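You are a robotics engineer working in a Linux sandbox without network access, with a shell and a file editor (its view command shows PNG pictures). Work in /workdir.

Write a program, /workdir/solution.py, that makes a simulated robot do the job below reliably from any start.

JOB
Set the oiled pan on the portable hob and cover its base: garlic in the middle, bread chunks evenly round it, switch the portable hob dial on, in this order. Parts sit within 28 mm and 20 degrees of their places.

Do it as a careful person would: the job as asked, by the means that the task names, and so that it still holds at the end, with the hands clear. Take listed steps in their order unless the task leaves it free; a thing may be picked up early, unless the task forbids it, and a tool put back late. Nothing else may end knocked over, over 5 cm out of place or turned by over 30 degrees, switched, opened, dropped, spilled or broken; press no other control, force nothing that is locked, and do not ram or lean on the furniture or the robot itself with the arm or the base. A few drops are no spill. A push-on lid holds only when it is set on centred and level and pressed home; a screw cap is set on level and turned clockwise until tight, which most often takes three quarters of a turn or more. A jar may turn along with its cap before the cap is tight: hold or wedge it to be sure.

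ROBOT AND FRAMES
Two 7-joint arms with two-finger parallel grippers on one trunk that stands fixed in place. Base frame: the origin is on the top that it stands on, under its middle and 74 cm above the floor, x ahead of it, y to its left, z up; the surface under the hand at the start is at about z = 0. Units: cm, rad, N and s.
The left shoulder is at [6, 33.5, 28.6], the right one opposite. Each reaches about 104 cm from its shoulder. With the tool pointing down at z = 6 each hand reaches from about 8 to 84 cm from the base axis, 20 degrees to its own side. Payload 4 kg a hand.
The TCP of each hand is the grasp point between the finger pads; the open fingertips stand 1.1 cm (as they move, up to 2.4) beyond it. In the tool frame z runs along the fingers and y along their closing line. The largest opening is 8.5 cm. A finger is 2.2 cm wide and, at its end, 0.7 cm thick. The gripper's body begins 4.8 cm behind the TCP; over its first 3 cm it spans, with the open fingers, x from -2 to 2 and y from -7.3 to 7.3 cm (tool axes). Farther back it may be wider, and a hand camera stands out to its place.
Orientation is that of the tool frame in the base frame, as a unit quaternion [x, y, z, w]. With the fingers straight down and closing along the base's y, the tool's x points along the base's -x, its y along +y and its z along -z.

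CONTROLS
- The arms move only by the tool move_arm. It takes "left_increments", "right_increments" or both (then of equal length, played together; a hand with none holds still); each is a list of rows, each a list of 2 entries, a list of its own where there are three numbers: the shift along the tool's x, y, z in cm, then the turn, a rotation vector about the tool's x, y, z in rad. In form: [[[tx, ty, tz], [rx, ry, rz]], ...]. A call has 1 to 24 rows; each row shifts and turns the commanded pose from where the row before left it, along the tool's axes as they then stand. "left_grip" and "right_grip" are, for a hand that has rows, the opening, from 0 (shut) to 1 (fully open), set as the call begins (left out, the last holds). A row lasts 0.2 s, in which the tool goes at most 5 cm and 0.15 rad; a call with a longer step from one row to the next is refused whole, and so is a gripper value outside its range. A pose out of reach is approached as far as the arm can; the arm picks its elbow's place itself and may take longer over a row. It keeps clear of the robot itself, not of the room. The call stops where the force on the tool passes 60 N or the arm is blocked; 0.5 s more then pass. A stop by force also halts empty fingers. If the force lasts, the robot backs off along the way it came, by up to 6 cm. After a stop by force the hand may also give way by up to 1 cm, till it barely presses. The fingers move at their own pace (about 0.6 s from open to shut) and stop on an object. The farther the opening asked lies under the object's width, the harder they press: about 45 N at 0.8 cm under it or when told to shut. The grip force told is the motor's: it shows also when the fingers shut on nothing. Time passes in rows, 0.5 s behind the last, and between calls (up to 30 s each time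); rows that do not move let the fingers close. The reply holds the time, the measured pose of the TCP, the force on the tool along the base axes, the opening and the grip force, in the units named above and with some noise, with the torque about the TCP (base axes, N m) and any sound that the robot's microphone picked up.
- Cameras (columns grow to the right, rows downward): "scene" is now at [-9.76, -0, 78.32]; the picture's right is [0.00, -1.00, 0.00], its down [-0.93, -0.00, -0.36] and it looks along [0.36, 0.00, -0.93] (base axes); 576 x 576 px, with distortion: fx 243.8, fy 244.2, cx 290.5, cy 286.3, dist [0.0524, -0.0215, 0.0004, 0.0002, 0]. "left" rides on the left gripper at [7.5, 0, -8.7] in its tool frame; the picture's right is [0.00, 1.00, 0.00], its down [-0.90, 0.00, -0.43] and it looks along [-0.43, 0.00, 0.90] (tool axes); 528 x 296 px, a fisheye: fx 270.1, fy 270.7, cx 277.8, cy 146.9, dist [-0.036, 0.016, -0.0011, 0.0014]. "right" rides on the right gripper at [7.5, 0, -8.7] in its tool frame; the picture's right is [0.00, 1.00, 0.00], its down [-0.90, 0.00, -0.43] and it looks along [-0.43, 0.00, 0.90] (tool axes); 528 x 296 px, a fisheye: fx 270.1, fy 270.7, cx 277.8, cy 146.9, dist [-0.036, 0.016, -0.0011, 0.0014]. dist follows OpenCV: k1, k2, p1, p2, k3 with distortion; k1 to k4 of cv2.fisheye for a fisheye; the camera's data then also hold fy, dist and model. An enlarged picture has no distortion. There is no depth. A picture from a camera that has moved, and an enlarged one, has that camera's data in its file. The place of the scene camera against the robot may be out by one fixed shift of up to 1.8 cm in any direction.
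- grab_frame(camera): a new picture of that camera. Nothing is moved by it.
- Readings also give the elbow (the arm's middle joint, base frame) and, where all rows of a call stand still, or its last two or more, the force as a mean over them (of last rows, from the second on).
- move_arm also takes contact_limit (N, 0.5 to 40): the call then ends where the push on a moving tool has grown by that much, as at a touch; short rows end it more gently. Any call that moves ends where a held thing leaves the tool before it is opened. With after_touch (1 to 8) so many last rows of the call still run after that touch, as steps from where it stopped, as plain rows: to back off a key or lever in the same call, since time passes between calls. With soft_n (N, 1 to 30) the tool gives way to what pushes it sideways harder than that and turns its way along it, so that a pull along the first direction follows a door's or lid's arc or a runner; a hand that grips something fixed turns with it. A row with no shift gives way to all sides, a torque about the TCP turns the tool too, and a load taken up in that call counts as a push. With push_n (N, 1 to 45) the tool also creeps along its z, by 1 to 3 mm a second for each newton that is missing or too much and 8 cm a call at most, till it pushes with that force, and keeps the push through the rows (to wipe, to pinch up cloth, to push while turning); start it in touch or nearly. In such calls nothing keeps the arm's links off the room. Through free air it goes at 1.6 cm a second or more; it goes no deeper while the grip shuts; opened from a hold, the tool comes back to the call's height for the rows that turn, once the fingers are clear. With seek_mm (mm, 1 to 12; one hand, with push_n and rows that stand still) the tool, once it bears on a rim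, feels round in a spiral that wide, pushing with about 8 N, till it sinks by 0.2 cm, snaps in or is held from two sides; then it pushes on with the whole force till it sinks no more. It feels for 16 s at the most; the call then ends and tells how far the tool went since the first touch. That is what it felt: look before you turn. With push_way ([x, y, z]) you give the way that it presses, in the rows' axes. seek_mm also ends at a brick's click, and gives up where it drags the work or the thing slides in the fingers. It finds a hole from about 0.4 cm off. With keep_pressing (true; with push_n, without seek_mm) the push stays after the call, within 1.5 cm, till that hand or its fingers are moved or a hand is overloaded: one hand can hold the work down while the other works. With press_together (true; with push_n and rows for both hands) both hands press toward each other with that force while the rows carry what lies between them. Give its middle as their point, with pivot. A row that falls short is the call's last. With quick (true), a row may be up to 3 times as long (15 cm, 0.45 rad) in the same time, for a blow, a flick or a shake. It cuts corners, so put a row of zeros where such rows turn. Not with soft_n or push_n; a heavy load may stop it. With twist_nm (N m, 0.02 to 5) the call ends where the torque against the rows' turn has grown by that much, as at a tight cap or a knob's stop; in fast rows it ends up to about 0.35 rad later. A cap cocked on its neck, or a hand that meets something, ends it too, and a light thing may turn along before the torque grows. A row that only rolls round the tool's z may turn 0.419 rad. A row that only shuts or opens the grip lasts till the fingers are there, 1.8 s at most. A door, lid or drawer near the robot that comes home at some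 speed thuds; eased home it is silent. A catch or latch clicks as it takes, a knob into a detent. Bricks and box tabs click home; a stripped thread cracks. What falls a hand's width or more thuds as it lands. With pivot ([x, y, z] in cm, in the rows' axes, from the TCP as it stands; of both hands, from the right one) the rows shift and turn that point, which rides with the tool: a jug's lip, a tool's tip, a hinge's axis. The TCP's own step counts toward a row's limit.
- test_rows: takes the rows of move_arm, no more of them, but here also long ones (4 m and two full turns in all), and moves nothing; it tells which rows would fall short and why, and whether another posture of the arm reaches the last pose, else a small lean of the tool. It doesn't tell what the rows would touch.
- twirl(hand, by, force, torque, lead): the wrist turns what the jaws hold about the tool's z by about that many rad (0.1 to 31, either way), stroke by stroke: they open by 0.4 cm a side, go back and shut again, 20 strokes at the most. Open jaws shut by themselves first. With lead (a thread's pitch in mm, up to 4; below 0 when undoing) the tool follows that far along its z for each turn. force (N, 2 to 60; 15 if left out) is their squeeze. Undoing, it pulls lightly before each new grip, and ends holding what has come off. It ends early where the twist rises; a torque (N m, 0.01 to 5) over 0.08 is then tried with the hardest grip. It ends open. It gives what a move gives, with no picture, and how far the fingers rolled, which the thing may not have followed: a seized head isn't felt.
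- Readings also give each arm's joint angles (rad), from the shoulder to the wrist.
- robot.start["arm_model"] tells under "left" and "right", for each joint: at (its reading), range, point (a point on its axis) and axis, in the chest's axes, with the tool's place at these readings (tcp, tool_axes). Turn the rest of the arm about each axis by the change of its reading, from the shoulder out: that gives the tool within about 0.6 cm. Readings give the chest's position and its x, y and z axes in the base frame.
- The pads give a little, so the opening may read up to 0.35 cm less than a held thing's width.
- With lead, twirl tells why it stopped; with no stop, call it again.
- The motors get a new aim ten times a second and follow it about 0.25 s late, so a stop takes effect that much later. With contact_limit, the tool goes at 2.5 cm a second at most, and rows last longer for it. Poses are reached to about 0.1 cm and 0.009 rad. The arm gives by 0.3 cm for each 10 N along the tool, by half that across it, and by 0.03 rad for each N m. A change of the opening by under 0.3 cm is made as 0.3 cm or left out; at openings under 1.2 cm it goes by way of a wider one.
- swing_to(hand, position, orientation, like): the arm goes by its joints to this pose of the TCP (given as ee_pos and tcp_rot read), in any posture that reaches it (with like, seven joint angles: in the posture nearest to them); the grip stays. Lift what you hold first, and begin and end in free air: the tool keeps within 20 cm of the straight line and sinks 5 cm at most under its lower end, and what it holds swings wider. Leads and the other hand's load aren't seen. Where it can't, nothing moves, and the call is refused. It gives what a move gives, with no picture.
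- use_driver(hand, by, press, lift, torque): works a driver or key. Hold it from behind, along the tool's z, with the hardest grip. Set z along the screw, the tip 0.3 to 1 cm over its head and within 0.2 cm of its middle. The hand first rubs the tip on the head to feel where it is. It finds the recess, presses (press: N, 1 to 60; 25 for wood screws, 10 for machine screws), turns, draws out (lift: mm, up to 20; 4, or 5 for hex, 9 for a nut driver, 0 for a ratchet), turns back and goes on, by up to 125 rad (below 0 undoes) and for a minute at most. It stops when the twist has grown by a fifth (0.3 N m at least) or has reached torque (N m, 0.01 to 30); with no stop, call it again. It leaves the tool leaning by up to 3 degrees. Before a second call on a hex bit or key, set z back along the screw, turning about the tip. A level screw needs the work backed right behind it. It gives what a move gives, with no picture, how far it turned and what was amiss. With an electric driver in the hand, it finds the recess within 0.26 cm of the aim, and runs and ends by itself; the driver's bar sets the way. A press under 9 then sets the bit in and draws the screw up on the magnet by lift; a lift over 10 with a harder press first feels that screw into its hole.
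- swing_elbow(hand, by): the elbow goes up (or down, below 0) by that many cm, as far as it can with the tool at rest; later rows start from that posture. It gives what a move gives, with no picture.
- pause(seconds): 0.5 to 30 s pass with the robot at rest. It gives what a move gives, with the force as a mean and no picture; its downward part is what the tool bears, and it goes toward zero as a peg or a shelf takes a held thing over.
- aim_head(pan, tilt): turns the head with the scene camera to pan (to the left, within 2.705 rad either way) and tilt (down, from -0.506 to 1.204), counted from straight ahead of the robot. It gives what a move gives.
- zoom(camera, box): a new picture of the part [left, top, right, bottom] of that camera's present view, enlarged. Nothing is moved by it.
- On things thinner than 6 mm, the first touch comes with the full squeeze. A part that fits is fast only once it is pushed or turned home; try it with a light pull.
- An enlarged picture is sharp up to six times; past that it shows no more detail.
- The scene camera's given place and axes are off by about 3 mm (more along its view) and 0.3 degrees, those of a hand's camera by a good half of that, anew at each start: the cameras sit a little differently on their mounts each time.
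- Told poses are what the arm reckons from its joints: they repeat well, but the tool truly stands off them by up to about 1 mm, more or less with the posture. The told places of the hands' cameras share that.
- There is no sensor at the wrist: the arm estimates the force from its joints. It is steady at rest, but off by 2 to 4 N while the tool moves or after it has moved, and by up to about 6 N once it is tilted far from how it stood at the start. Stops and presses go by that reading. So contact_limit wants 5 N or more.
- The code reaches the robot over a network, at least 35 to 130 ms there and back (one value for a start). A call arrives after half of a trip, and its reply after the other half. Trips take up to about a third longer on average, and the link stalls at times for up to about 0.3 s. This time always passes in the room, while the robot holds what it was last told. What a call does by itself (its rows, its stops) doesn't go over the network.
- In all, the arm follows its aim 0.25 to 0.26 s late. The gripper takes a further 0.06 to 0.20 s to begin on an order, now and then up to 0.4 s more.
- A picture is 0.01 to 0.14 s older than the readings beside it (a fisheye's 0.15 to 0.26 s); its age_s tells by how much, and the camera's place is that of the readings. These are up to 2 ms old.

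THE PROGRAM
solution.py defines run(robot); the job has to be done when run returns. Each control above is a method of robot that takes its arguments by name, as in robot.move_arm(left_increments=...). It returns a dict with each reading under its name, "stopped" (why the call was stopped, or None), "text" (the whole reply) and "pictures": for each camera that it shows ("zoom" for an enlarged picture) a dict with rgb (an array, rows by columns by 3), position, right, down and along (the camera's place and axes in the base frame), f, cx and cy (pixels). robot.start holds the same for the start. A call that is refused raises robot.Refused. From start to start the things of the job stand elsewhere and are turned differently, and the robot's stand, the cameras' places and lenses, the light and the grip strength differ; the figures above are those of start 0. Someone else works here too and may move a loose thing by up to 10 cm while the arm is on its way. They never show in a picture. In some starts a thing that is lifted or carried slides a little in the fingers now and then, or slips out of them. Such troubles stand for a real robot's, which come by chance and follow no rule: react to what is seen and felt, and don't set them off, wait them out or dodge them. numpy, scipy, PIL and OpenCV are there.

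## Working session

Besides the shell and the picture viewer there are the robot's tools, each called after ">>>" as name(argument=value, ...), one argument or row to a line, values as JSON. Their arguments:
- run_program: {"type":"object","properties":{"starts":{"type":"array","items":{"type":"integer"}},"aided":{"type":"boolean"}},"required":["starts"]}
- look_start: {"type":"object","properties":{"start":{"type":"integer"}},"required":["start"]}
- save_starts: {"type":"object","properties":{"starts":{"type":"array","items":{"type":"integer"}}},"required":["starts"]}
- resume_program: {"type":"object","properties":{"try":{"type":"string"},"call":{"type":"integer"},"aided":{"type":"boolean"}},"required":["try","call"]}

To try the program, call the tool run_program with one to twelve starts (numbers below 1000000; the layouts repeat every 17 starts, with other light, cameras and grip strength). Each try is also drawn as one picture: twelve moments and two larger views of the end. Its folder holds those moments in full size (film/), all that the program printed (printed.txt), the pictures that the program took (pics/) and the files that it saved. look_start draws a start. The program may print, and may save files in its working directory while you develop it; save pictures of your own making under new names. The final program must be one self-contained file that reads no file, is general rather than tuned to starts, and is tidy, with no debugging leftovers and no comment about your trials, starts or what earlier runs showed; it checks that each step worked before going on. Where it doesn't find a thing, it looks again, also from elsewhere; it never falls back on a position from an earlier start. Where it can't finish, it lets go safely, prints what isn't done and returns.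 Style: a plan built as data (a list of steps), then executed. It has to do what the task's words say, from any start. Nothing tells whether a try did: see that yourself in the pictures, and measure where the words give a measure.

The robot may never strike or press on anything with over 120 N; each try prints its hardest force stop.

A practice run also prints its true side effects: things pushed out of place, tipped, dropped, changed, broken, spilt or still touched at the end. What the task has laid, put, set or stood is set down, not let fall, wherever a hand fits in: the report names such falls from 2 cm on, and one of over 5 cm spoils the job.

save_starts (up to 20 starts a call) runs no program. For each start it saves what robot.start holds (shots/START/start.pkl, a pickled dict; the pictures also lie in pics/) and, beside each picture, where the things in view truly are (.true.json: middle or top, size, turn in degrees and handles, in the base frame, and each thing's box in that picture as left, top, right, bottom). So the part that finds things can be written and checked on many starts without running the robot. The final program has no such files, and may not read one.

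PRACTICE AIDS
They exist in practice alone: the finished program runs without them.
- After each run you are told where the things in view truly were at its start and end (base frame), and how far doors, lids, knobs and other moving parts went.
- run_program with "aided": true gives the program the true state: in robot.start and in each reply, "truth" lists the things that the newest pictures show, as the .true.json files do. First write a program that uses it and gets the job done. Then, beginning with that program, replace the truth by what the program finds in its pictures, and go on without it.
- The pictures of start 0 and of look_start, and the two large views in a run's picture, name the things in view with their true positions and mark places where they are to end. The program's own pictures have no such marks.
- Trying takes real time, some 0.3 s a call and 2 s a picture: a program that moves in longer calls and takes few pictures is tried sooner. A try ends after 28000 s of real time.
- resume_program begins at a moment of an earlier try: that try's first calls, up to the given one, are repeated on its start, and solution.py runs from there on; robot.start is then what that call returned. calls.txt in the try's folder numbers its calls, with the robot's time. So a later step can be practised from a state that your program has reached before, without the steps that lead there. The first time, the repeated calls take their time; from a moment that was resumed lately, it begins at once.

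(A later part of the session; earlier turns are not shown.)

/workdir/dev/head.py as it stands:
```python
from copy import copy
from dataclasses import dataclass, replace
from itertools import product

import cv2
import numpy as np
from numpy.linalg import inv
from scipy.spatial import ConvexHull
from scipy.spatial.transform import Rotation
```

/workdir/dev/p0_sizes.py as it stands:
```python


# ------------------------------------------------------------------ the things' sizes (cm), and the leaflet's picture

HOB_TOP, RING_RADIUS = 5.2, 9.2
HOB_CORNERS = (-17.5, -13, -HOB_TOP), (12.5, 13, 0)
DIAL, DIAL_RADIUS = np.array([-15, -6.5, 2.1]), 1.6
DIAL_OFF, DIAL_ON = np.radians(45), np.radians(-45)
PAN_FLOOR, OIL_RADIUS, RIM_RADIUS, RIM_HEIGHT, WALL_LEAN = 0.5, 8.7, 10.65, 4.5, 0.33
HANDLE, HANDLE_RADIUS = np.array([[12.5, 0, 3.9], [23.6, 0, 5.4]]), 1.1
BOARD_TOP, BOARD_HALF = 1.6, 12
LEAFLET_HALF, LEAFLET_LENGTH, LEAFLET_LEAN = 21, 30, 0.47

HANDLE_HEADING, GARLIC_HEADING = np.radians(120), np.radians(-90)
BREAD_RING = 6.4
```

```bash
cd /workdir; ls dev runs; cat dev/build.sh; wc -l dev/head.py dev/p*.py dev/log.py solution.py
```

```text
dev:
base.py
build.sh
clove.pkl
collect.py
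gen.py
geo.py
head.py
kin.py
lib.py
log.py
m1.py
m2.py
m3.py
m4.py
m5.py
m6.py
m7.py
m8.py
mont.py
p0_sizes.py
p1_geom.py
p2_arm.py
p3_shapes.py
p4_fit.py
p5_scene.py
p6_parts.py
p7_room.py
p8_job.py
sheet.py
sheet0.png
sheet1.png
state1.pkl
state2.pkl
state3.pkl
t1.py
t2.py
t5.py
t5b.py
t5c.py
t6.py
t6b.py
t7.py
tilted.pkl
train.py
v.png
v2.png
v3.png

runs:
002_start1
003_start0
004_start0
004_start3
004_start6
005_start4
006_start2
007_start8
008_start8
009_start4
010_start4
011_start0
011_start10
011_start15
011_start3
011_start6
011_start8
012_start1
012_start11
012_start12
012_start13
012_start14
012_start16
012_start2
012_start4
012_start5
012_start7
012_start9
013_start1
cd /workdir/dev; cat head.py p0_sizes.py p3_shapes.py p1_geom.py p2_arm.py p4_fit.py p5_scene.py p6_parts.py p7_room.py p8_job.py $(for x in "$@"; do echo $x.py; done) > ../solution.py; python -m py_compile ../solution.py && wc -l ../solution.py
     9 dev/head.py
    15 dev/p0_sizes.py
   164 dev/p1_geom.py
   199 dev/p2_arm.py
    41 dev/p3_shapes.py
   108 dev/p4_fit.py
   106 dev/p5_scene.py
   150 dev/p6_parts.py
   220 dev/p7_room.py
   394 dev/p8_job.py
    61 dev/log.py
  1467 solution.py
  2934 total
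```

```bash
cd /workdir; cat dev/head.py dev/p0_sizes.py dev/p1_geom.py dev/p2_arm.py
```

```text
from copy import copy
from dataclasses import dataclass, replace
from itertools import product

import cv2
import numpy as np
from numpy.linalg import inv
from scipy.spatial import ConvexHull
from scipy.spatial.transform import Rotation


# ------------------------------------------------------------------ the things' sizes (cm), and the leaflet's picture

HOB_TOP, RING_RADIUS = 5.2, 9.2
HOB_CORNERS = (-17.5, -13, -HOB_TOP), (12.5, 13, 0)
DIAL, DIAL_RADIUS = np.array([-15, -6.5, 2.1]), 1.6
DIAL_OFF, DIAL_ON = np.radians(45), np.radians(-45)
PAN_FLOOR, OIL_RADIUS, RIM_RADIUS, RIM_HEIGHT, WALL_LEAN = 0.5, 8.7, 10.65, 4.5, 0.33
HANDLE, HANDLE_RADIUS = np.array([[12.5, 0, 3.9], [23.6, 0, 5.4]]), 1.1
BOARD_TOP, BOARD_HALF = 1.6, 12
LEAFLET_HALF, LEAFLET_LENGTH, LEAFLET_LEAN = 21, 30, 0.47

HANDLE_HEADING, GARLIC_HEADING = np.radians(120), np.radians(-90)
BREAD_RING = 6.4


# ------------------------------------------------------------------ poses and pictures

UP = np.array([0.0, 0.0, 1.0])


class Trouble(Exception):
    """A move or a look did not give what it should."""


def pose(place=(0, 0, 0), rotation=np.eye(3)):
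    """One pose, or one for each of many places, as 4 x 4 matrices."""
    result = np.tile(np.eye(4), (*np.shape(place)[:-1], 1, 1))
    result[..., :3, :3], result[..., :3, 3] = rotation, place
    return result


def spin(axis, angle):
    """The poses that turn about the x (0), y (1) or z (2) axis."""
    a, b = (axis + 1) % 3, (axis + 2) % 3
    result = np.tile(np.eye(4), (*np.shape(angle), 1, 1))
    result[..., a, a] = result[..., b, b] = np.cos(angle)
    result[..., b, a], result[..., a, b] = np.sin(angle), -np.sin(angle)
    return result


def upright(place, yaw):
    return pose(place) @ spin(2, yaw)


def downward(place, yaw, pitch=0.0):
    """A tool pose with the fingers down, the camera on the side of yaw, and the fingers pitched towards it."""
    return upright(place, yaw) @ spin(0, np.pi) @ spin(1, pitch)


def raised(frame, height):
    return pose(np.multiply.outer(height, UP)) @ frame


def backed(tool, distance):
    return tool @ pose(np.multiply.outer(distance, -UP))


def carry(frames, points):
    """Points given in one or many frames, in the axes that those frames stand in."""
    return points @ np.swapaxes(frames[..., :3, :3], -1, -2) + frames[..., None, :3, 3]


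def heading(angle):
    return np.stack([np.cos(angle), np.sin(angle), 0 * angle], -1)


def yaw_of(frame):
    return np.arctan2(frame[1, 0], frame[0, 0])


def tilt_of(frames):
    return np.arccos(np.clip(frames[..., 2, 2], -1, 1))


def wrapped(angle):
    return (angle + np.pi) % (2 * np.pi) - np.pi


def lattice(xs, ys):
    """A grid of points on the plane z = 0."""
    return np.dstack([*np.meshgrid(xs, ys), np.zeros((len(ys), len(xs)))])


def turns(count):
    return np.arange(count) * 2 * np.pi / count


def length(vectors):
    return np.linalg.norm(vectors, axis=-1)


def apart(a, b):
    """Distance and angle between two poses."""
    cosine = (np.trace(a[:3, :3].T @ b[:3, :3]) - 1) / 2
    return length(a[:3, 3] - b[:3, 3]), np.arccos(np.clip(cosine, -1, 1))


def between(a, b, share):
    turn = Rotation.from_matrix(a[:3, :3].T @ b[:3, :3]).as_rotvec()
    return pose(a[:3, 3] + share * (b[:3, 3] - a[:3, 3]), a[:3, :3] @ Rotation.from_rotvec(share * turn).as_matrix())


class Picture:
    """A hand camera's picture, with the geometry that links its pixels to the base frame."""

    def __init__(self, data):
        self.rgb = data.get("rgb")
        self.eye = np.array(data["position"], float)
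        self.axes = np.array([data["right"], data["down"], data["along"]], float)
        self.focal = np.array([data["f"], data.get("fy", data["f"])])
        self.middle = np.array([data["cx"], data["cy"]])
        self.bend = data["dist"] if data.get("model") == "fisheye" else None

    def pixels(self, points):
        local = (points - self.eye) @ self.axes.T
        if self.bend is None:
            return self.middle + self.focal * local[..., :2] / local[..., 2:]
        radius = length(local[..., :2]) + 1e-9
        angle = np.arctan2(radius, local[..., 2])
        bent = angle * np.polyval([*self.bend[::-1], 1], angle ** 2)
        return self.middle + self.focal * local[..., :2] * (bent / radius)[..., None]

    def ground(self, pixels, level):
        """Where pixels of an enlarged picture lie on a level plane."""
        rays = (pixels - self.middle) / self.focal @ self.axes[:2] + self.axes[2]
        return self.eye + rays * (level - self.eye[2]) / np.minimum(rays[..., 2:], -1e-3)

    def shows(self, points, border=0.0):
        at = self.pixels(points)
        ahead = (points - self.eye) @ self.axes[2] > 0.6 * length(points - self.eye)
        return ahead & (at >= border).all(-1) & (at <= np.array(self.rgb.shape[1::-1]) - 1 - border).all(-1)

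    def around(self, point, radius, pixel):
        """The part of an enlarged picture round a point, reduced to pixels of that size where it is finer."""
        scale = self.focal[0] / length(point - self.eye)
        low, high = (np.clip(self.pixels(point) + side * radius * scale, 0, self.rgb.shape[1::-1]).astype(int) for side in (-1, 1))
        size = np.rint((high - low) * min(1, 1 / (pixel * scale))).astype(int)
        part, factor = copy(self), size / (high - low)
        part.rgb = cv2.resize(self.rgb[low[1]:high[1], low[0]:high[0]], size.tolist(), interpolation=cv2.INTER_AREA)
        part.focal, part.middle = self.focal * factor, (self.middle - low + 0.5) * factor - 0.5
        return part

    def sample(self, image, points):
        """The image, which has this picture's size, where a grid of points falls in it."""
        at = self.pixels(points).astype(np.float32)
        return cv2.remap(image, at[..., 0], at[..., 1], cv2.INTER_LINEAR)


# ------------------------------------------------------------------ solids, as functions that tell how far off points are

def beyond(excess):
    return length(np.maximum(excess, 0)) + np.minimum(excess.max(-1), 0)


def block(frame, low, high):
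    back, middle, half = inv(frame), np.add(low, high) / 2, np.subtract(high, low) / 2
    return lambda points: beyond(np.abs(carry(back, points) - middle) - half)


def column(foot, radius, top):
    return lambda points: beyond(np.stack([length(points[..., :2] - foot[:2]) - radius, points[..., 2] - top], -1))


def off_segment(points, a, b):
    along = np.subtract(b, a)
    share = np.clip((points - a) @ along / (along @ along), 0, 1)
    return length(points - a - share[..., None] * along)


def clearance(solids, balls):
    """The least gap between the solids and balls (x, y, z, radius), over the balls' last axis."""
    return np.min([(solid(balls[..., :3]) - balls[..., 3]).min(-1) for solid in solids], axis=0)


def carry_balls(frames, balls):
    centres = carry(frames, balls[..., :3])
    return np.concatenate([centres, np.broadcast_to(balls[..., 3:], centres[..., :1].shape)], -1)


# ------------------------------------------------------------------ the arms

FULL_OPENING = 8.5
PAD_HALF_WIDTH, PAD_THICKNESS, PAD_LENGTH = 1.1, 0.75, 3.75
STILL = [[0, 0, 0], [0, 0, 0]]

# The hand as balls (x, y, z, radius): a finger, counted from its pad's face and tip, and the rest in the tool frame.
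PAD = np.array([(x, y, -up, 0) for x in (-PAD_HALF_WIDTH, 0, PAD_HALF_WIDTH) for y in (0, PAD_THICKNESS)
                for up in np.linspace(0, 0.75 * PAD_LENGTH, 4)])
FINGER = np.vstack([PAD, [(0, 2.0, -6.0, 1.5)], [(side * (0.73 + 0.62 * share), 1.4 + 1.95 * share, -0.65 - 4.2 * share, 0)
                                                 for side in (-1, 0, 1) for share in np.linspace(0, 1, 7)]])
PALM = np.array([(x, side * y, z, radius) for side in (-1, 1)
                 for x, y, z, radius in [(0, 5.3, -5.5, 1.6), (0, 5.7, -7.6, 1.6), (0, 2.0, -6.8, 2.1), (5.0, 2.5, -16, 3.3)]]
                + [(0, 0, -6.8, 2.1), (-4.3, 0, -10.5, 2.7), (8.2, 0, -10, 2.7), (0, 0, -12, 4.2), (0, 0, -16, 4.2),
                   (0, 0, -21, 4.8), (0, 0, -26, 4.8), (0, 0, -31, 5.5)])


def fingertip(opening):
    """How far the fingertips stand beyond the TCP; they swing on links."""
    return np.sqrt(5.75 ** 2 - (opening / 2 - 0.57) ** 2) - 3.3


def hand_balls(opening, gap=0.0):
    """The hand in the tool frame for one or many openings, each finger moved out by a further gap."""
    opening = np.asarray(opening, float)
    finger = FINGER + np.stack([0 * opening, opening / 2 + gap, fingertip(opening), 0 * opening], -1)[..., None, :]
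    return np.concatenate([finger, finger * [1, -1, 1, 1], np.broadcast_to(PALM, (*opening.shape, *PALM.shape))], -2)


def eased(count):
    """Shares of a way, for rows that start and end gently."""
    pace = np.minimum(1, np.minimum(np.arange(count) + 1, count - np.arange(count)) / 2.5)
    return np.cumsum(pace) / pace.sum()


def line(start, goal, step=2.5, turn_step=0.12):
    far, turn = apart(start, goal)
    return [between(start, goal, share) for share in eased(int(max(far / step, turn / turn_step)) + 2)]


class Arm:
    """One arm: its reach with the elbow upright, its moves, its fingers and its camera."""

    def __init__(self, robot, side):
        self.robot, self.side, self.reply = robot, side, robot.start
        model = robot.start["arm_model"][side]
        shoulder, elbow, wrist = (np.array(model["point"][i]) for i in (1, 3, 5))
        self.foot = np.add(robot.start["chest position"], model["point"][0])
        self.shoulder = np.array([*self.foot[:2], robot.start["chest position"][2] + shoulder[2]])
        self.upper, self.fore, self.hand = length(elbow - shoulder), length(wrist - elbow), length(model["tcp"] - wrist)
        self.sense = np.sign(model["axis"][0][2])
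        self.limits = np.array(model["range"])[[0, 1, 3, 4, 5, 6], 1] - [0.3, 0.3, 0.04, 0.9, 0.1, 0.2]
        self.lens = Picture(robot.start["pictures"][side])
        self.mount = inv(self.pose) @ pose(self.lens.eye, self.lens.axes.T)
        self.lens_shift = np.zeros(3)

    def reading(self, name):
        return np.array(self.reply[f"{self.side}_{name}"], float)

    @property
    def pose(self):
        return pose(self.reading("ee_pos"), Rotation.from_quat(self.reading("tcp_rot")).as_matrix())

    @property
    def opening(self):
        return float(self.reading("width"))

    @property
    def squeeze(self):
        return float(self.reading("grasp_force"))

    def solid(self):
        joints = [self.pose[:3, 3], backed(self.pose, self.hand)[:3, 3], self.reading("elbow"), self.shoulder]
        return lambda points: np.min([off_segment(points, a, b) - radius
                                      for a, b, radius in zip(joints, joints[1:], (10, 6, 6))], axis=0)

    def angles(self, tools):
        """The six angles that give tool poses with the elbow upright."""
        x, y, z = np.moveaxis(backed(tools, self.hand)[..., :3, 3] - self.shoulder, -1, 0)
        bend = np.arccos(np.clip((x * x + y * y + z * z - self.upper ** 2 - self.fore ** 2) / (2 * self.upper * self.fore), -1, 1))
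        lean = np.arctan2(np.hypot(x, y), z) - np.arctan2(self.fore * np.sin(bend), self.upper + self.fore * np.cos(bend))
        swing = np.arctan2(y, x)
        rest = spin(1, -lean - bend) @ spin(2, -swing) @ tools
        return np.stack([swing, lean, bend, np.arctan2(rest[..., 1, 2], rest[..., 0, 2]), tilt_of(rest),
                         np.arctan2(-rest[..., 2, 1], rest[..., 2, 0])], -1)

    def tool_at(self, angles):
        swing, lean, bend, twist, nod, roll = np.moveaxis(angles, -1, 0)
        wrist = pose(self.shoulder) @ spin(2, swing) @ spin(1, lean) @ pose(self.upper * UP) @ spin(1, bend) @ pose(self.fore * UP)
        return wrist @ spin(2, twist) @ spin(1, nod) @ spin(2, roll + np.pi) @ pose(self.hand * UP)

    def reaches(self, paths):
        """Whether the arm can pass through each path, a row of poses that lie close together."""
        angles = self.angles(np.asarray(paths))
        return ((np.abs(angles) < self.limits).all((-1, -2)) & (angles[..., [2, 4]] > 0.3).all((-1, -2))
                & (np.abs(np.diff(angles, axis=-2)) < 2).all((-1, -2)))

    def arc(self, start, goal, step=3.5):
        """Poses from start to goal with all joints turning evenly, so that none runs into its stop."""
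        first, last = self.angles(start), self.angles(goal)
        rough = self.tool_at(first + np.outer(np.linspace(0, 1, 11), last - first))
        far, turn = 10 * np.max([apart(a, b) for a, b in zip(rough, rough[1:])], axis=0)
        shares = eased(int(max(far / step, turn / 0.135)) + 3)
        return [*self.tool_at(first + np.outer(shares[:-1], last - first)), goal]

    def route(self, goal, solids, balls, margin=1.5):
        """A path to a pose that keeps the balls clear of the solids and rises no more than it must."""
        start = self.pose
        ends = clearance(solids, carry_balls(np.array([start, goal]), balls)) - 0.1
        for up, down in sorted(product((0, 3, 7, 12, 20, 28), repeat=2), key=sum):
            first, last = raised(start, up), raised(goal, down)
            legs = [line(start, first) if up else [], self.arc(first, last), line(last, goal) if down else []]
            needs = np.minimum(margin, [ends[0], ends.min(), ends[1]])
            if all(self.reaches(leg) for leg in legs[::2] if leg) and all(
                    clearance(solids, carry_balls(np.array(leg), balls)).min() >= need for leg, need in zip(legs, needs) if leg):
                return sum(legs, [])
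        raise Trouble(f"the {self.side} arm has no free way")

    def order(self, rows, **options):
        self.reply = self.robot.move_arm(**{f"{self.side}_increments": rows}, **options)

    def follow(self, path, slack=0.6, **options):
        """Move through the poses and come to rest on the last. A stop counts as arriving if it is within the slack."""
        steps = [inv(a) @ b for a, b in zip([self.pose] + path, path)]
        rows = [[step[:3, 3].tolist(), Rotation.from_matrix(step[:3, :3]).as_rotvec().tolist()] for step in steps] + [STILL]
        for first in range(0, len(rows), 24):
            self.order(rows[first:first + 24], **options)
            if self.reply["stopped"]:
                break
        far, turn = apart(self.pose, path[-1])
        if max(far, 7 * turn) > slack:
            raise Trouble(f"the {self.side} arm ended {far:.1f} cm and {turn:.2f} rad short ({self.reply['stopped']})")

    def slide(self, goal, step=2.5, **options):
        self.follow(line(self.pose, goal, step), **options)

    def swing(self, goal):
        """Go to a pose in free air by the joints, ending with the elbow upright."""
        swing, lean, bend, twist, nod, roll = self.angles(goal)
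        like = [self.sense * swing, lean, 0, bend, -self.sense * twist, nod, -self.sense * roll]
        self.reply = self.robot.swing_to(hand=self.side, position=goal[:3, 3].tolist(), like=[float(q) for q in like],
                                         orientation=Rotation.from_matrix(goal[:3, :3]).as_quat().tolist())

    def lift_elbow(self):
        """Bring the elbow upright again where it has drifted aside."""
        if abs(self.reading("joint angles")[2]) > 0.5:
            self.reply = self.robot.swing_elbow(hand=self.side, by=30)

    def grip(self, opening):
        """Set the fingers and wait until they have come to rest."""
        self.order([STILL] * 3, **{f"{self.side}_grip": float(np.clip(opening / FULL_OPENING, 0, 1))})
        for _ in range(4):
            before = self.opening
            if abs(before - opening) < 0.08:
                break
            self.order([STILL] * 2)
            if abs(self.opening - before) < 0.04:
                break

    def taken(self, data):
        picture = Picture(data)
        picture.eye += self.pose[:3, :3] @ self.lens_shift
        return picture

    def look(self):
        return self.taken(self.robot.grab_frame(camera=self.side)["pictures"][self.side])

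    def zoom(self, box):
        return self.taken(self.robot.zoom(camera=self.side, box=[int(round(edge)) for edge in box])["pictures"]["zoom"])

    def pixel_of(self, point):
        """Where a point given in the tool frame shows in this hand's camera."""
        return self.lens.pixels((inv(self.mount) @ [*point, 1])[:3] @ self.lens.axes + self.lens.eye)

    def look_wide(self):
        """The part of the view that lies above the open fingers."""
        picture = self.look()
        picture.rgb = picture.rgb[:int(self.pixel_of([PAD_HALF_WIDTH, 0, fingertip(FULL_OPENING)])[1]) - 8]
        return picture

    def look_sharp(self):
        """The middle of the wide view, enlarged."""
        middle, bottom = self.pixel_of([PAD_HALF_WIDTH, 0, fingertip(FULL_OPENING)])
        return self.zoom([middle - 0.47 * self.lens.focal[0], 0, middle + 0.47 * self.lens.focal[0], bottom - 8])

    def look_closely(self, point, radius):
        """An enlarged picture of what lies within a radius of a point."""
        local = (inv(self.pose) @ [*point, 1])[:3]
        half, size = self.lens.focal[0] * radius / length(local - self.mount[:3, 3]), np.array(self.lens.rgb.shape[1::-1])
        middle = np.clip(self.pixel_of(local), half, size - half)
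        return self.zoom([*np.maximum(middle - half, 0), *np.minimum(middle + half, size)])

    def aimed_at(self, point, distance, yaw=0.0, pitch=0.25):
        """The tool pose whose camera has the point at a distance, in the part of its view above the fingers."""
        tool = downward((0, 0, 0), yaw, pitch)
        camera = tool @ self.mount @ spin(0, 0.2) @ pose(distance * UP)
        return pose(point - camera[:3, 3]) @ tool
```

```bash
cd /workdir; cat dev/p4_fit.py dev/p5_scene.py dev/p6_parts.py
```

```text
# ------------------------------------------------------------------ fitting shapes to pictures

def blurred(image, width):
    return cv2.GaussianBlur(image, (0, 0), width)


def tones(rgb, white=0.0):
    """Redness, yellowness and brightness on a log scale, counted from those of the table."""
    red, green, blue = np.moveaxis(np.log(rgb.astype(np.float32) + 8), -1, 0)
    return np.stack([red - green, green - blue, green], -1) - np.float32(white)


def slopes(image):
    return cv2.Sobel(image, -1, 1, 0) / 8, cv2.Sobel(image, -1, 0, 1) / 8


def traits(rgb, white):
    """For each pixel its tones, near and wide, and how rough the picture is in its smoothest direction."""
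    tone = tones(rgb, white)
    across, down = slopes(np.sqrt(rgb[..., 1].astype(np.float32)))
    rough = []
    for width in (1.0, 2.5):
        a, b, c = (blurred(product, width) for product in (across * across, down * down, across * down))
        rough.append(np.log((a + b) / 2 - np.hypot((a - b) / 2, c) + 1e-3) / 8 + 0.5)
    return np.dstack([blurred(tone, 0.6), blurred(tone, 2.5), *rough])


def bread_shares(rgb, white):
    """For each pixel the chances that it shows background, crumb, crust or the cut underside of a chunk."""
    hidden = np.maximum(traits(rgb, white) @ BREAD_NET[:, :8].T + BREAD_NET[:, 8], 0)
    odds = np.exp(np.clip(hidden @ BREAD_NET[:, 9:], -30, 30))
    odds = np.dstack([np.ones_like(odds[..., 0]), odds])
    return odds / odds.sum(-1, keepdims=True)


def outline(pixels):
    """The convex outlines of many sets of pixels."""
    ways = heading(np.arange(32) * np.pi / 16)[:, :2]
    return np.take_along_axis(pixels, np.argmax(ways @ np.swapaxes(pixels, 1, 2), axis=2)[..., None], axis=1)


def along_edges(image, polygons):
    """The image's mean on each edge of many polygons, and the edges."""
    edges = np.roll(polygons, -1, 1) - polygons
    at = (polygons[:, :, None] + edges[:, :, None] * [[1 / 6], [1 / 2], [5 / 6]]).astype(np.float32)
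    values = cv2.remap(image, at.reshape(len(at), -1, 2), None, cv2.INTER_LINEAR, borderMode=cv2.BORDER_REPLICATE)
    return values.reshape(*at.shape[:3], *image.shape[2:]).mean(2), edges


def row_sums(image):
    """Running sums along the rows, by which an image is summed over a polygon from its edges alone."""
    image = image.astype(np.float32)
    image[[0, -1]] = image[:, [0, -1]] = 0
    return np.cumsum(image, axis=1) - image / 2


def enclosed(sums, polygons):
    """An image's sum within each polygon, and the polygon's area; both are negative for one seen from behind."""
    values, edges = along_edges(sums, polygons)
    return (values * edges[..., 1]).sum(1), ((polygons[..., 0] + edges[..., 0] / 2) * edges[..., 1]).sum(1)


def peaks(image, spacing, least, count):
    """The pixels (column, row) of an image's highest summits."""
    tops = (image > least) & (image == cv2.dilate(image, np.ones((2 * int(spacing) + 1,) * 2)))
    return np.argwhere(tops)[np.argsort(-image[tops])[:count], ::-1]


def jittered(frames, steps):
    """Each frame shifted and turned about its own origin by each of its steps."""
    turns = Rotation.from_rotvec(steps[..., 3:].reshape(-1, 3)).as_matrix().reshape(*steps.shape[:2], 3, 3)
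    result = np.repeat(frames[:, None], steps.shape[1], axis=1)
    result[..., :3, :3] = turns @ result[..., :3, :3]
    result[..., :3, 3] += steps[..., :3]
    return result


def polished(score, frames, spread, rounds=14):
    """The frames moved uphill on a score by a narrowing random search, with their scores."""
    random = np.random.default_rng(0)
    for narrow in 0.82 ** np.arange(rounds):
        steps = random.normal(size=(len(frames), 48, 6)) * narrow * np.array(spread)
        ranks = np.argsort(-score(jittered(frames, steps).reshape(-1, 4, 4)).reshape(len(frames), -1))
        frames = jittered(frames, np.take_along_axis(steps, ranks[:, :6, None], 1).mean(1, keepdims=True))[:, 0]
    return frames, score(frames)


def edge_field(rgb):
    """For each pixel the doubled direction of the edge through it; faint and stark edges count nearly alike."""
    across, down = slopes(blurred(np.sqrt(rgb.astype(np.float32)), 0.8))
    energy = (across ** 2 + down ** 2).sum(-1)
    field = np.dstack([(down ** 2 - across ** 2).sum(-1), -2 * (across * down).sum(-1)])
    return blurred(field / (0.4 * energy + 0.8 * blurred(energy, 3) + 0.01)[..., None], 1.5) * 1.4


def unlike_garlic(rgb, white):
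    """How much each pixel is too colourful, too dark or too rough to be garlic."""
    red, yellow, bright, *_, rough, _ = np.moveaxis(traits(rgb, white), -1, 0)
    return np.clip(np.max([abs(red) / 0.1 - 1.5, abs(yellow) / 0.15 - 2, -2 * bright - 3.4, 6 * rough], axis=0), 0, 1)


def edge_support(field, polygons):
    """The share of each polygon's rim that runs along edges."""
    values, edges = along_edges(field, polygons)
    x, y, size = edges[..., 0], edges[..., 1], length(edges) + 1e-9
    return ((values[..., 0] * (x * x - y * y) + values[..., 1] * 2 * x * y) / size).sum(1) / size.sum(1)


# ------------------------------------------------------------------ finding the hob, the pan, the board and the leaflet

def match(pictures, feature, pattern, size, middle, reach, step, yaws=(0.0,)):
    """The level pose near a point at which a feature is most where a pattern is +1 and least where it is -1."""
    ticks, span = (step * np.arange(-count, count + 1) for count in (round(size / step), round(reach / step) + round(size / step)))
    grid = middle + lattice(span, span)
    seen = [picture.shows(grid) for picture in pictures]
    layers = [feature(picture.sample(picture.rgb, grid)) * mask for picture, mask in zip(pictures, seen)]
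    field = (np.sum(layers, axis=0) / np.maximum(np.sum(seen, axis=0), 1)).astype(np.float32)
    best = None, -np.inf
    for yaw in yaws:
        signs = pattern(*np.moveaxis(carry(spin(2, -yaw), lattice(ticks, ticks)), -1, 0)[:2])
        kernel = (signs > 0) / (signs > 0).sum() - (signs < 0) / (signs < 0).sum()
        _, score, _, (across, down) = cv2.minMaxLoc(cv2.matchTemplate(field, kernel.astype(np.float32), cv2.TM_CCORR))
        if score > best[1]:
            best = upright(grid[down + len(ticks) // 2, across + len(ticks) // 2], yaw), score
    return best


def rim_of(value, inner, edge, outer):
    return 1.0 * ((inner <= value) & (value < edge)) - ((edge <= value) & (value < outer))


def ramp(value, low, high):
    return np.clip((value - np.float32(low)) / (high - low), 0, 1)


def table_tone(pictures):
    """The tones of the bare table, which is the brightest large thing in view."""
    grid = lattice(np.arange(12, 48, 0.5), np.arange(-45, 45, 0.5))
    tone = np.vstack([tones(picture.sample(picture.rgb, grid))[picture.shows(grid)] for picture in pictures])
    return np.median(tone[tone[:, 2] > np.percentile(tone[:, 2], 70)], axis=0)


def find_hob(pictures):
    """The frame in the middle of the hob's white ring, turned so that the dial is where it belongs."""
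    def thin_line(rgb):
        return ramp(cv2.morphologyEx(tones(rgb)[..., 2], cv2.MORPH_TOPHAT, np.ones((5, 5))), 0.1, 0.6)

    ring, clear = match(pictures, thin_line, lambda x, y: rim_of(abs(np.hypot(x, y) - RING_RADIUS), 0, 0.25, 0.8),
                        10, np.array([35, 0, HOB_TOP]), 35, 0.2)
    hob, bright = match(pictures, lambda rgb: ramp(rgb[..., 1], 50, 110),
                        lambda x, y: rim_of(np.hypot(x - DIAL[0], y - DIAL[1]), 0, DIAL_RADIUS, 2.6),
                        19, ring[:3, 3] + DIAL[2] * UP, 0, 0.2, turns(240))
    return raised(hob, -DIAL[2]) if clear > 0.2 and bright > 0.3 else None


def find_dial(picture, near):
    """The frame on the dial's top, with x along its red pointer."""
    top, bright = match([picture], lambda rgb: ramp(rgb[..., 1], 45, 80),
                        lambda x, y: rim_of(np.hypot(x, y), 0.7 * DIAL_RADIUS, DIAL_RADIUS, 1.25 * DIAL_RADIUS),
                        2.2, near, 1.5, 0.03)
    dial, red = match([picture], lambda rgb: ramp(tones(rgb)[..., 0], 0.15, 0.5),
                      lambda x, y: rim_of(abs(y), 0, 0.12, 0.5) * (abs(x - 0.9) < 0.4), 1.5, top[:3, 3], 0, 0.03, turns(180))
    return dial if bright > 0.3 and red > 0.15 else None


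def find_oil(pictures, white, near, reach):
    """The middle of the oil in a pan that stands near a point, and how well it is seen."""
    def olive(rgb):
        tone = tones(rgb, white)
        return ramp(tone[..., 1] - 1.5 * abs(tone[..., 0]), 0.1, 0.25)

    return match(pictures, olive, lambda x, y: rim_of(np.hypot(x, y), OIL_RADIUS - 1.2, OIL_RADIUS, OIL_RADIUS + 1.2),
                 10, near + PAN_FLOOR * UP, reach, max(0.08, reach / 150))


def find_pan(pictures, white, near, reach):
    """The frame under the middle of the pan's base, with x along its handle."""
    oil, oily = find_oil(pictures, white, near, reach)
    pan, dark = match(pictures, lambda rgb: 1 - ramp(rgb[..., 1], 45, 80),
                      lambda x, y: rim_of(abs(y), 0, 1.0, 2.4) * (abs(x - 19) < 4),
                      24, oil[:3, 3] + (HANDLE[:, 2].mean() - PAN_FLOOR) * UP, 0, 0.25, turns(180))
    return raised(pan, near[2] - pan[2, 3]) if oily > 0.3 and dark > 0.25 else None


def find_board(pictures, white):
    """The frame on the middle of the board's top."""
    def search(near, reach, step, yaws):
        return match(pictures, lambda rgb: ramp(tones(rgb, white)[..., 0], 0.1, 0.3),
                     lambda x, y: rim_of(np.maximum(abs(x), abs(y)), BOARD_HALF - 2, BOARD_HALF, BOARD_HALF + 2),
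                     20, near, reach, step, yaws)

    board, _ = search(np.array([35, -15, BOARD_TOP]), 40, 0.5, turns(72)[:18])
    board, brown = search(board[:3, 3], 1.2, 0.15, yaw_of(board) + np.linspace(-0.06, 0.06, 13))
    return board if brown > 0.35 else None


def find_leaflet(pictures):
    """The frame at the middle of the leaflet's foot, z up its face: the sloping plane on which the pictures agree."""
    face = np.roll(lattice(np.arange(-70, 50, 0.25), np.arange(0.5, 9, 0.25)), 1, axis=-1)
    window = np.ones(int(8 * LEAFLET_HALF))
    best = None, 0.0
    for ahead in np.arange(38, 68, 0.4):
        for yaw in np.linspace(-0.12, 0.12, 9):
            frame = upright((ahead, -25, 0), yaw) @ spin(1, LEAFLET_LEAN) @ pose((0, 25, 0))
            points = carry(frame, face)
            layers = [tones(picture.sample(picture.rgb, points))[..., 2] for picture in pictures]
            layers = np.array([np.tanh(6 * (layer - blurred(layer, 2.5))) * picture.shows(points, 3)
                               for layer, picture in zip(layers, pictures)])
            agree = np.convolve((layers.sum(0) ** 2 - (layers ** 2).sum(0)).mean(0), window / len(window), "same")
            if agree.max() > best[1]:
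                best = frame @ pose((0, face[0, agree.argmax(), 1], 0)), agree.max()
    return best[0] if best[1] > 0.2 else None


# ------------------------------------------------------------------ the two kinds of part

FINEST_PIXEL = 0.05


class Kind:
    """A kind of part: its hull, and the grips that hold it."""

    def __init__(self, corners):
        self.corners, self.planes = corners, ConvexHull(corners).equations
        self.stand, self.radius = -corners[:, 2].min(), length(corners).max()
        self.grips, self.widths, self.costs = map(np.array, zip(*self.grips_on()))

    def grips_on(self):
        """Tool poses in the part's frame whose pads meet it on opposite sides, with their widths and drawbacks."""
        for yaw, roll in product(turns(24), np.radians(np.arange(-75, 91, 15))):
            axes = spin(2, yaw) @ spin(0, roll)
            local = self.corners @ axes[:3, :3]
            weights = np.exp(np.outer([-1, 1], local[:, 1]) / 0.12)
            touches = weights @ local / weights.sum(1, keepdims=True)
            touches[:, 1] = local[:, 1].min(), local[:, 1].max()
            width, middle = np.ptp(local[:, 1]), touches.mean(0)
            skew = length(np.diff(touches[:, ::2], axis=0)[0]) / width
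            if skew > 0.42:
                continue
            for pitch, depth, aside in product(turns(24), (0.35, 0.6, 0.9, 1.3), (-0.45, 0, 0.45)):
                grip = axes @ pose(middle) @ spin(1, pitch) @ pose((aside, 0, depth - fingertip(width - 0.3)))
                cost = 4 * skew + 0.4 * length(middle) + 1.2 * max(0.9 - depth, 0) + 0.6 * abs(aside)
                yield grip, width, cost + max(width / self.radius - 1.5, 0)

    def solid(self, frame):
        planes = self.planes @ inv(frame)

        def distance(points):
            result = length(points - frame[:3, 3]) - self.radius
            close = result < 1.5
            result[close] = np.maximum(result[close], (points[close] @ planes[:, :3].T + planes[:, 3]).max(-1))
            return result
        return distance


class Chunk(Kind):
    """Bread is known by its crumb and crust, pixel by pixel."""
    name, steepest, convincing, clearly_better = "bread chunk", np.pi / 2, 0.65, 1.06

    def __init__(self):
        super().__init__(CHUNK_HULL)

    def evidence(self, rgb, white, visible):
        other, crumb, crust, cut = np.moveaxis(bread_shares(rgb, white), -1, 0) * visible
        return [row_sums(gain) for gain in (visible, crumb + cut / 2 - other, crust - crumb - cut / 2, (cut - crumb) / 2)]

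    def agreement(self, evidence, project, pixel):
        """How much of the picture each pose explains, and how much it could explain at best."""
        rim = outline(project(self.corners))
        most, total = (enclosed(sums, rim)[0] for sums in evidence[:2])
        for sums, face in zip(evidence[2:], (CHUNK_CRUST, CHUNK_CUT)):
            gain, area = enclosed(sums, project(face))
            total += gain * (area > 0)
        return total * pixel ** 2 / 14, most * pixel ** 2 / 14

    def likely_pixels(self, rgb, white, pixel):
        return peaks(blurred(1 - bread_shares(rgb, white)[..., 0], 1.0 / pixel), 1.4 / pixel, 0.35, 14)


class Clove(Kind):
    """Garlic is as pale as the table, so it is known by its outline."""
    name, steepest, convincing, clearly_better = "garlic clove", 0.6, 0.55, 1.22

    def __init__(self):
        super().__init__(np.array([[x, y + wide * np.cos(turn), max(z + high * np.sin(turn), CLOVE_FLAT)]
                                   for x, y, z, wide, high in CLOVE_SECTIONS for turn in turns(12)]))

    def evidence(self, rgb, white, visible):
        return row_sums(visible), row_sums(unlike_garlic(rgb, white) * visible), edge_field(rgb) * visible[..., None]

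    def agreement(self, evidence, project, pixel):
        """How much of the picture each pose explains, and how much it could explain at best."""
        rim = outline(project(self.corners))
        (seen, area), (unlike, _) = (enclosed(sums, rim) for sums in evidence[:2])
        return edge_support(evidence[2], rim) - unlike / area, seen / area

    def likely_pixels(self, rgb, white, pixel):
        field, half = edge_field(rgb), int(2 / pixel)
        best = np.zeros(rgb.shape[:2], np.float32)
        for yaw in turns(36):
            rim = outline(carry(spin(2, yaw), self.corners)[None, :, :2] * [1, -1] / pixel)[0]
            edges = np.roll(rim, -1, 0) - rim
            doubled = 2 * np.arctan2(edges[:, 1], edges[:, 0])
            kernel = np.zeros((2 * half + 1, 2 * half + 1, 2), np.float32)
            np.add.at(kernel, tuple(np.rint(rim + edges / 2 + half).astype(int).T[::-1]),
                      heading(doubled)[:, :2] * length(edges)[:, None] / length(edges).sum())
            best = np.maximum(best, sum(cv2.filter2D(field[..., i], -1, kernel[..., i]) for i in range(2)))
        return peaks(best - blurred(unlike_garlic(rgb, white), 0.5 / pixel), 1.5 / pixel, 0.25, 3)


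class Sight:
    """What one picture tells about the pose of a part near a point. Pixels on the covers tell nothing."""

    def __init__(self, kind, picture, white, near, covers=()):
        self.kind, self.picture = kind, picture.around(near, kind.radius + 2.5, FINEST_PIXEL)
        self.pixel = length(near - picture.eye) / self.picture.focal[0]
        visible = np.ones(self.picture.rgb.shape[:2], np.uint8)
        for cover in covers:
            shown = cover[(cover - picture.eye) @ picture.axes[2] > 3]
            if len(shown) > 2:
                cv2.fillConvexPoly(visible, cv2.convexHull(self.picture.pixels(shown).astype(np.int32)), 0)
        self.evidence = kind.evidence(self.picture.rgb, white, visible.astype(np.float32))

    def agreement(self, frames):
        return self.kind.agreement(self.evidence, lambda points: self.picture.pixels(carry(frames, points)), self.pixel)


def explained(sights, frames):
    return np.mean([sight.agreement(frames)[0] for sight in sights], axis=0)


def quality(sights, frame):
    """The share of what is in view of a part that looks as it should at this pose."""
    total, most = np.sum([sight.agreement(frame[None]) for sight in sights], axis=0)[:, 0]
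    return total / max(most, 0.4 * len(sights))


def fit_part(kind, sights, near, levels):
    """The pose of a part near a point: standing on one of the levels, unless another pose is clearly better."""
    random, count = np.random.default_rng(0), 3000
    angles = random.uniform(-1, 1, (2, count, 3)) * np.array([[[np.pi, 0, 0]], [[np.pi, kind.steepest, np.pi]]])
    frames = np.tile(np.eye(4), (2, count, 1, 1))
    frames[..., :3, :3] = Rotation.from_euler("ZYX", angles.reshape(-1, 3)).as_matrix().reshape(2, count, 3, 3)
    frames[..., :3, 3] = near + random.normal(0, 0.35, (2, count, 3))
    frames[0, :, 2, 3] = kind.stand + random.choice(levels, count)
    best = []
    for seeds, keep, spread in zip(frames, (6, 16), ([0.2, 0.2, 0.05, 0, 0, 0.15], [0.22] * 6)):
        seeds = np.concatenate([seeds[np.argsort(-explained(sights, seeds))[:keep]], *[[frame] for frame, _ in best]])
        tried, scores = polished(lambda batch: explained(sights, batch), seeds, spread)
        best.append((tried[scores.argmax()], scores.max()))
    (standing, standing_score), (free, free_score) = best
    return free if free_score > standing_score * kind.clearly_better and free[2, 2] < np.cos(0.12) else standing


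def refit_part(sights, frame, spread):
    """A known pose, corrected by no more than the pictures call for."""
    def score(frames):
        shift, turn = length(frames[:, :3, 3] - frame[:3, 3]), 3 - np.einsum("nij,ij->n", frames[:, :3, :3], frame[:3, :3])
        return explained(sights, frames) - 0.03 * shift - 0.08 * np.sqrt(np.abs(turn))

    tried, scores = polished(score, np.array([frame] * 6), spread)
    return tried[scores.argmax()]
```

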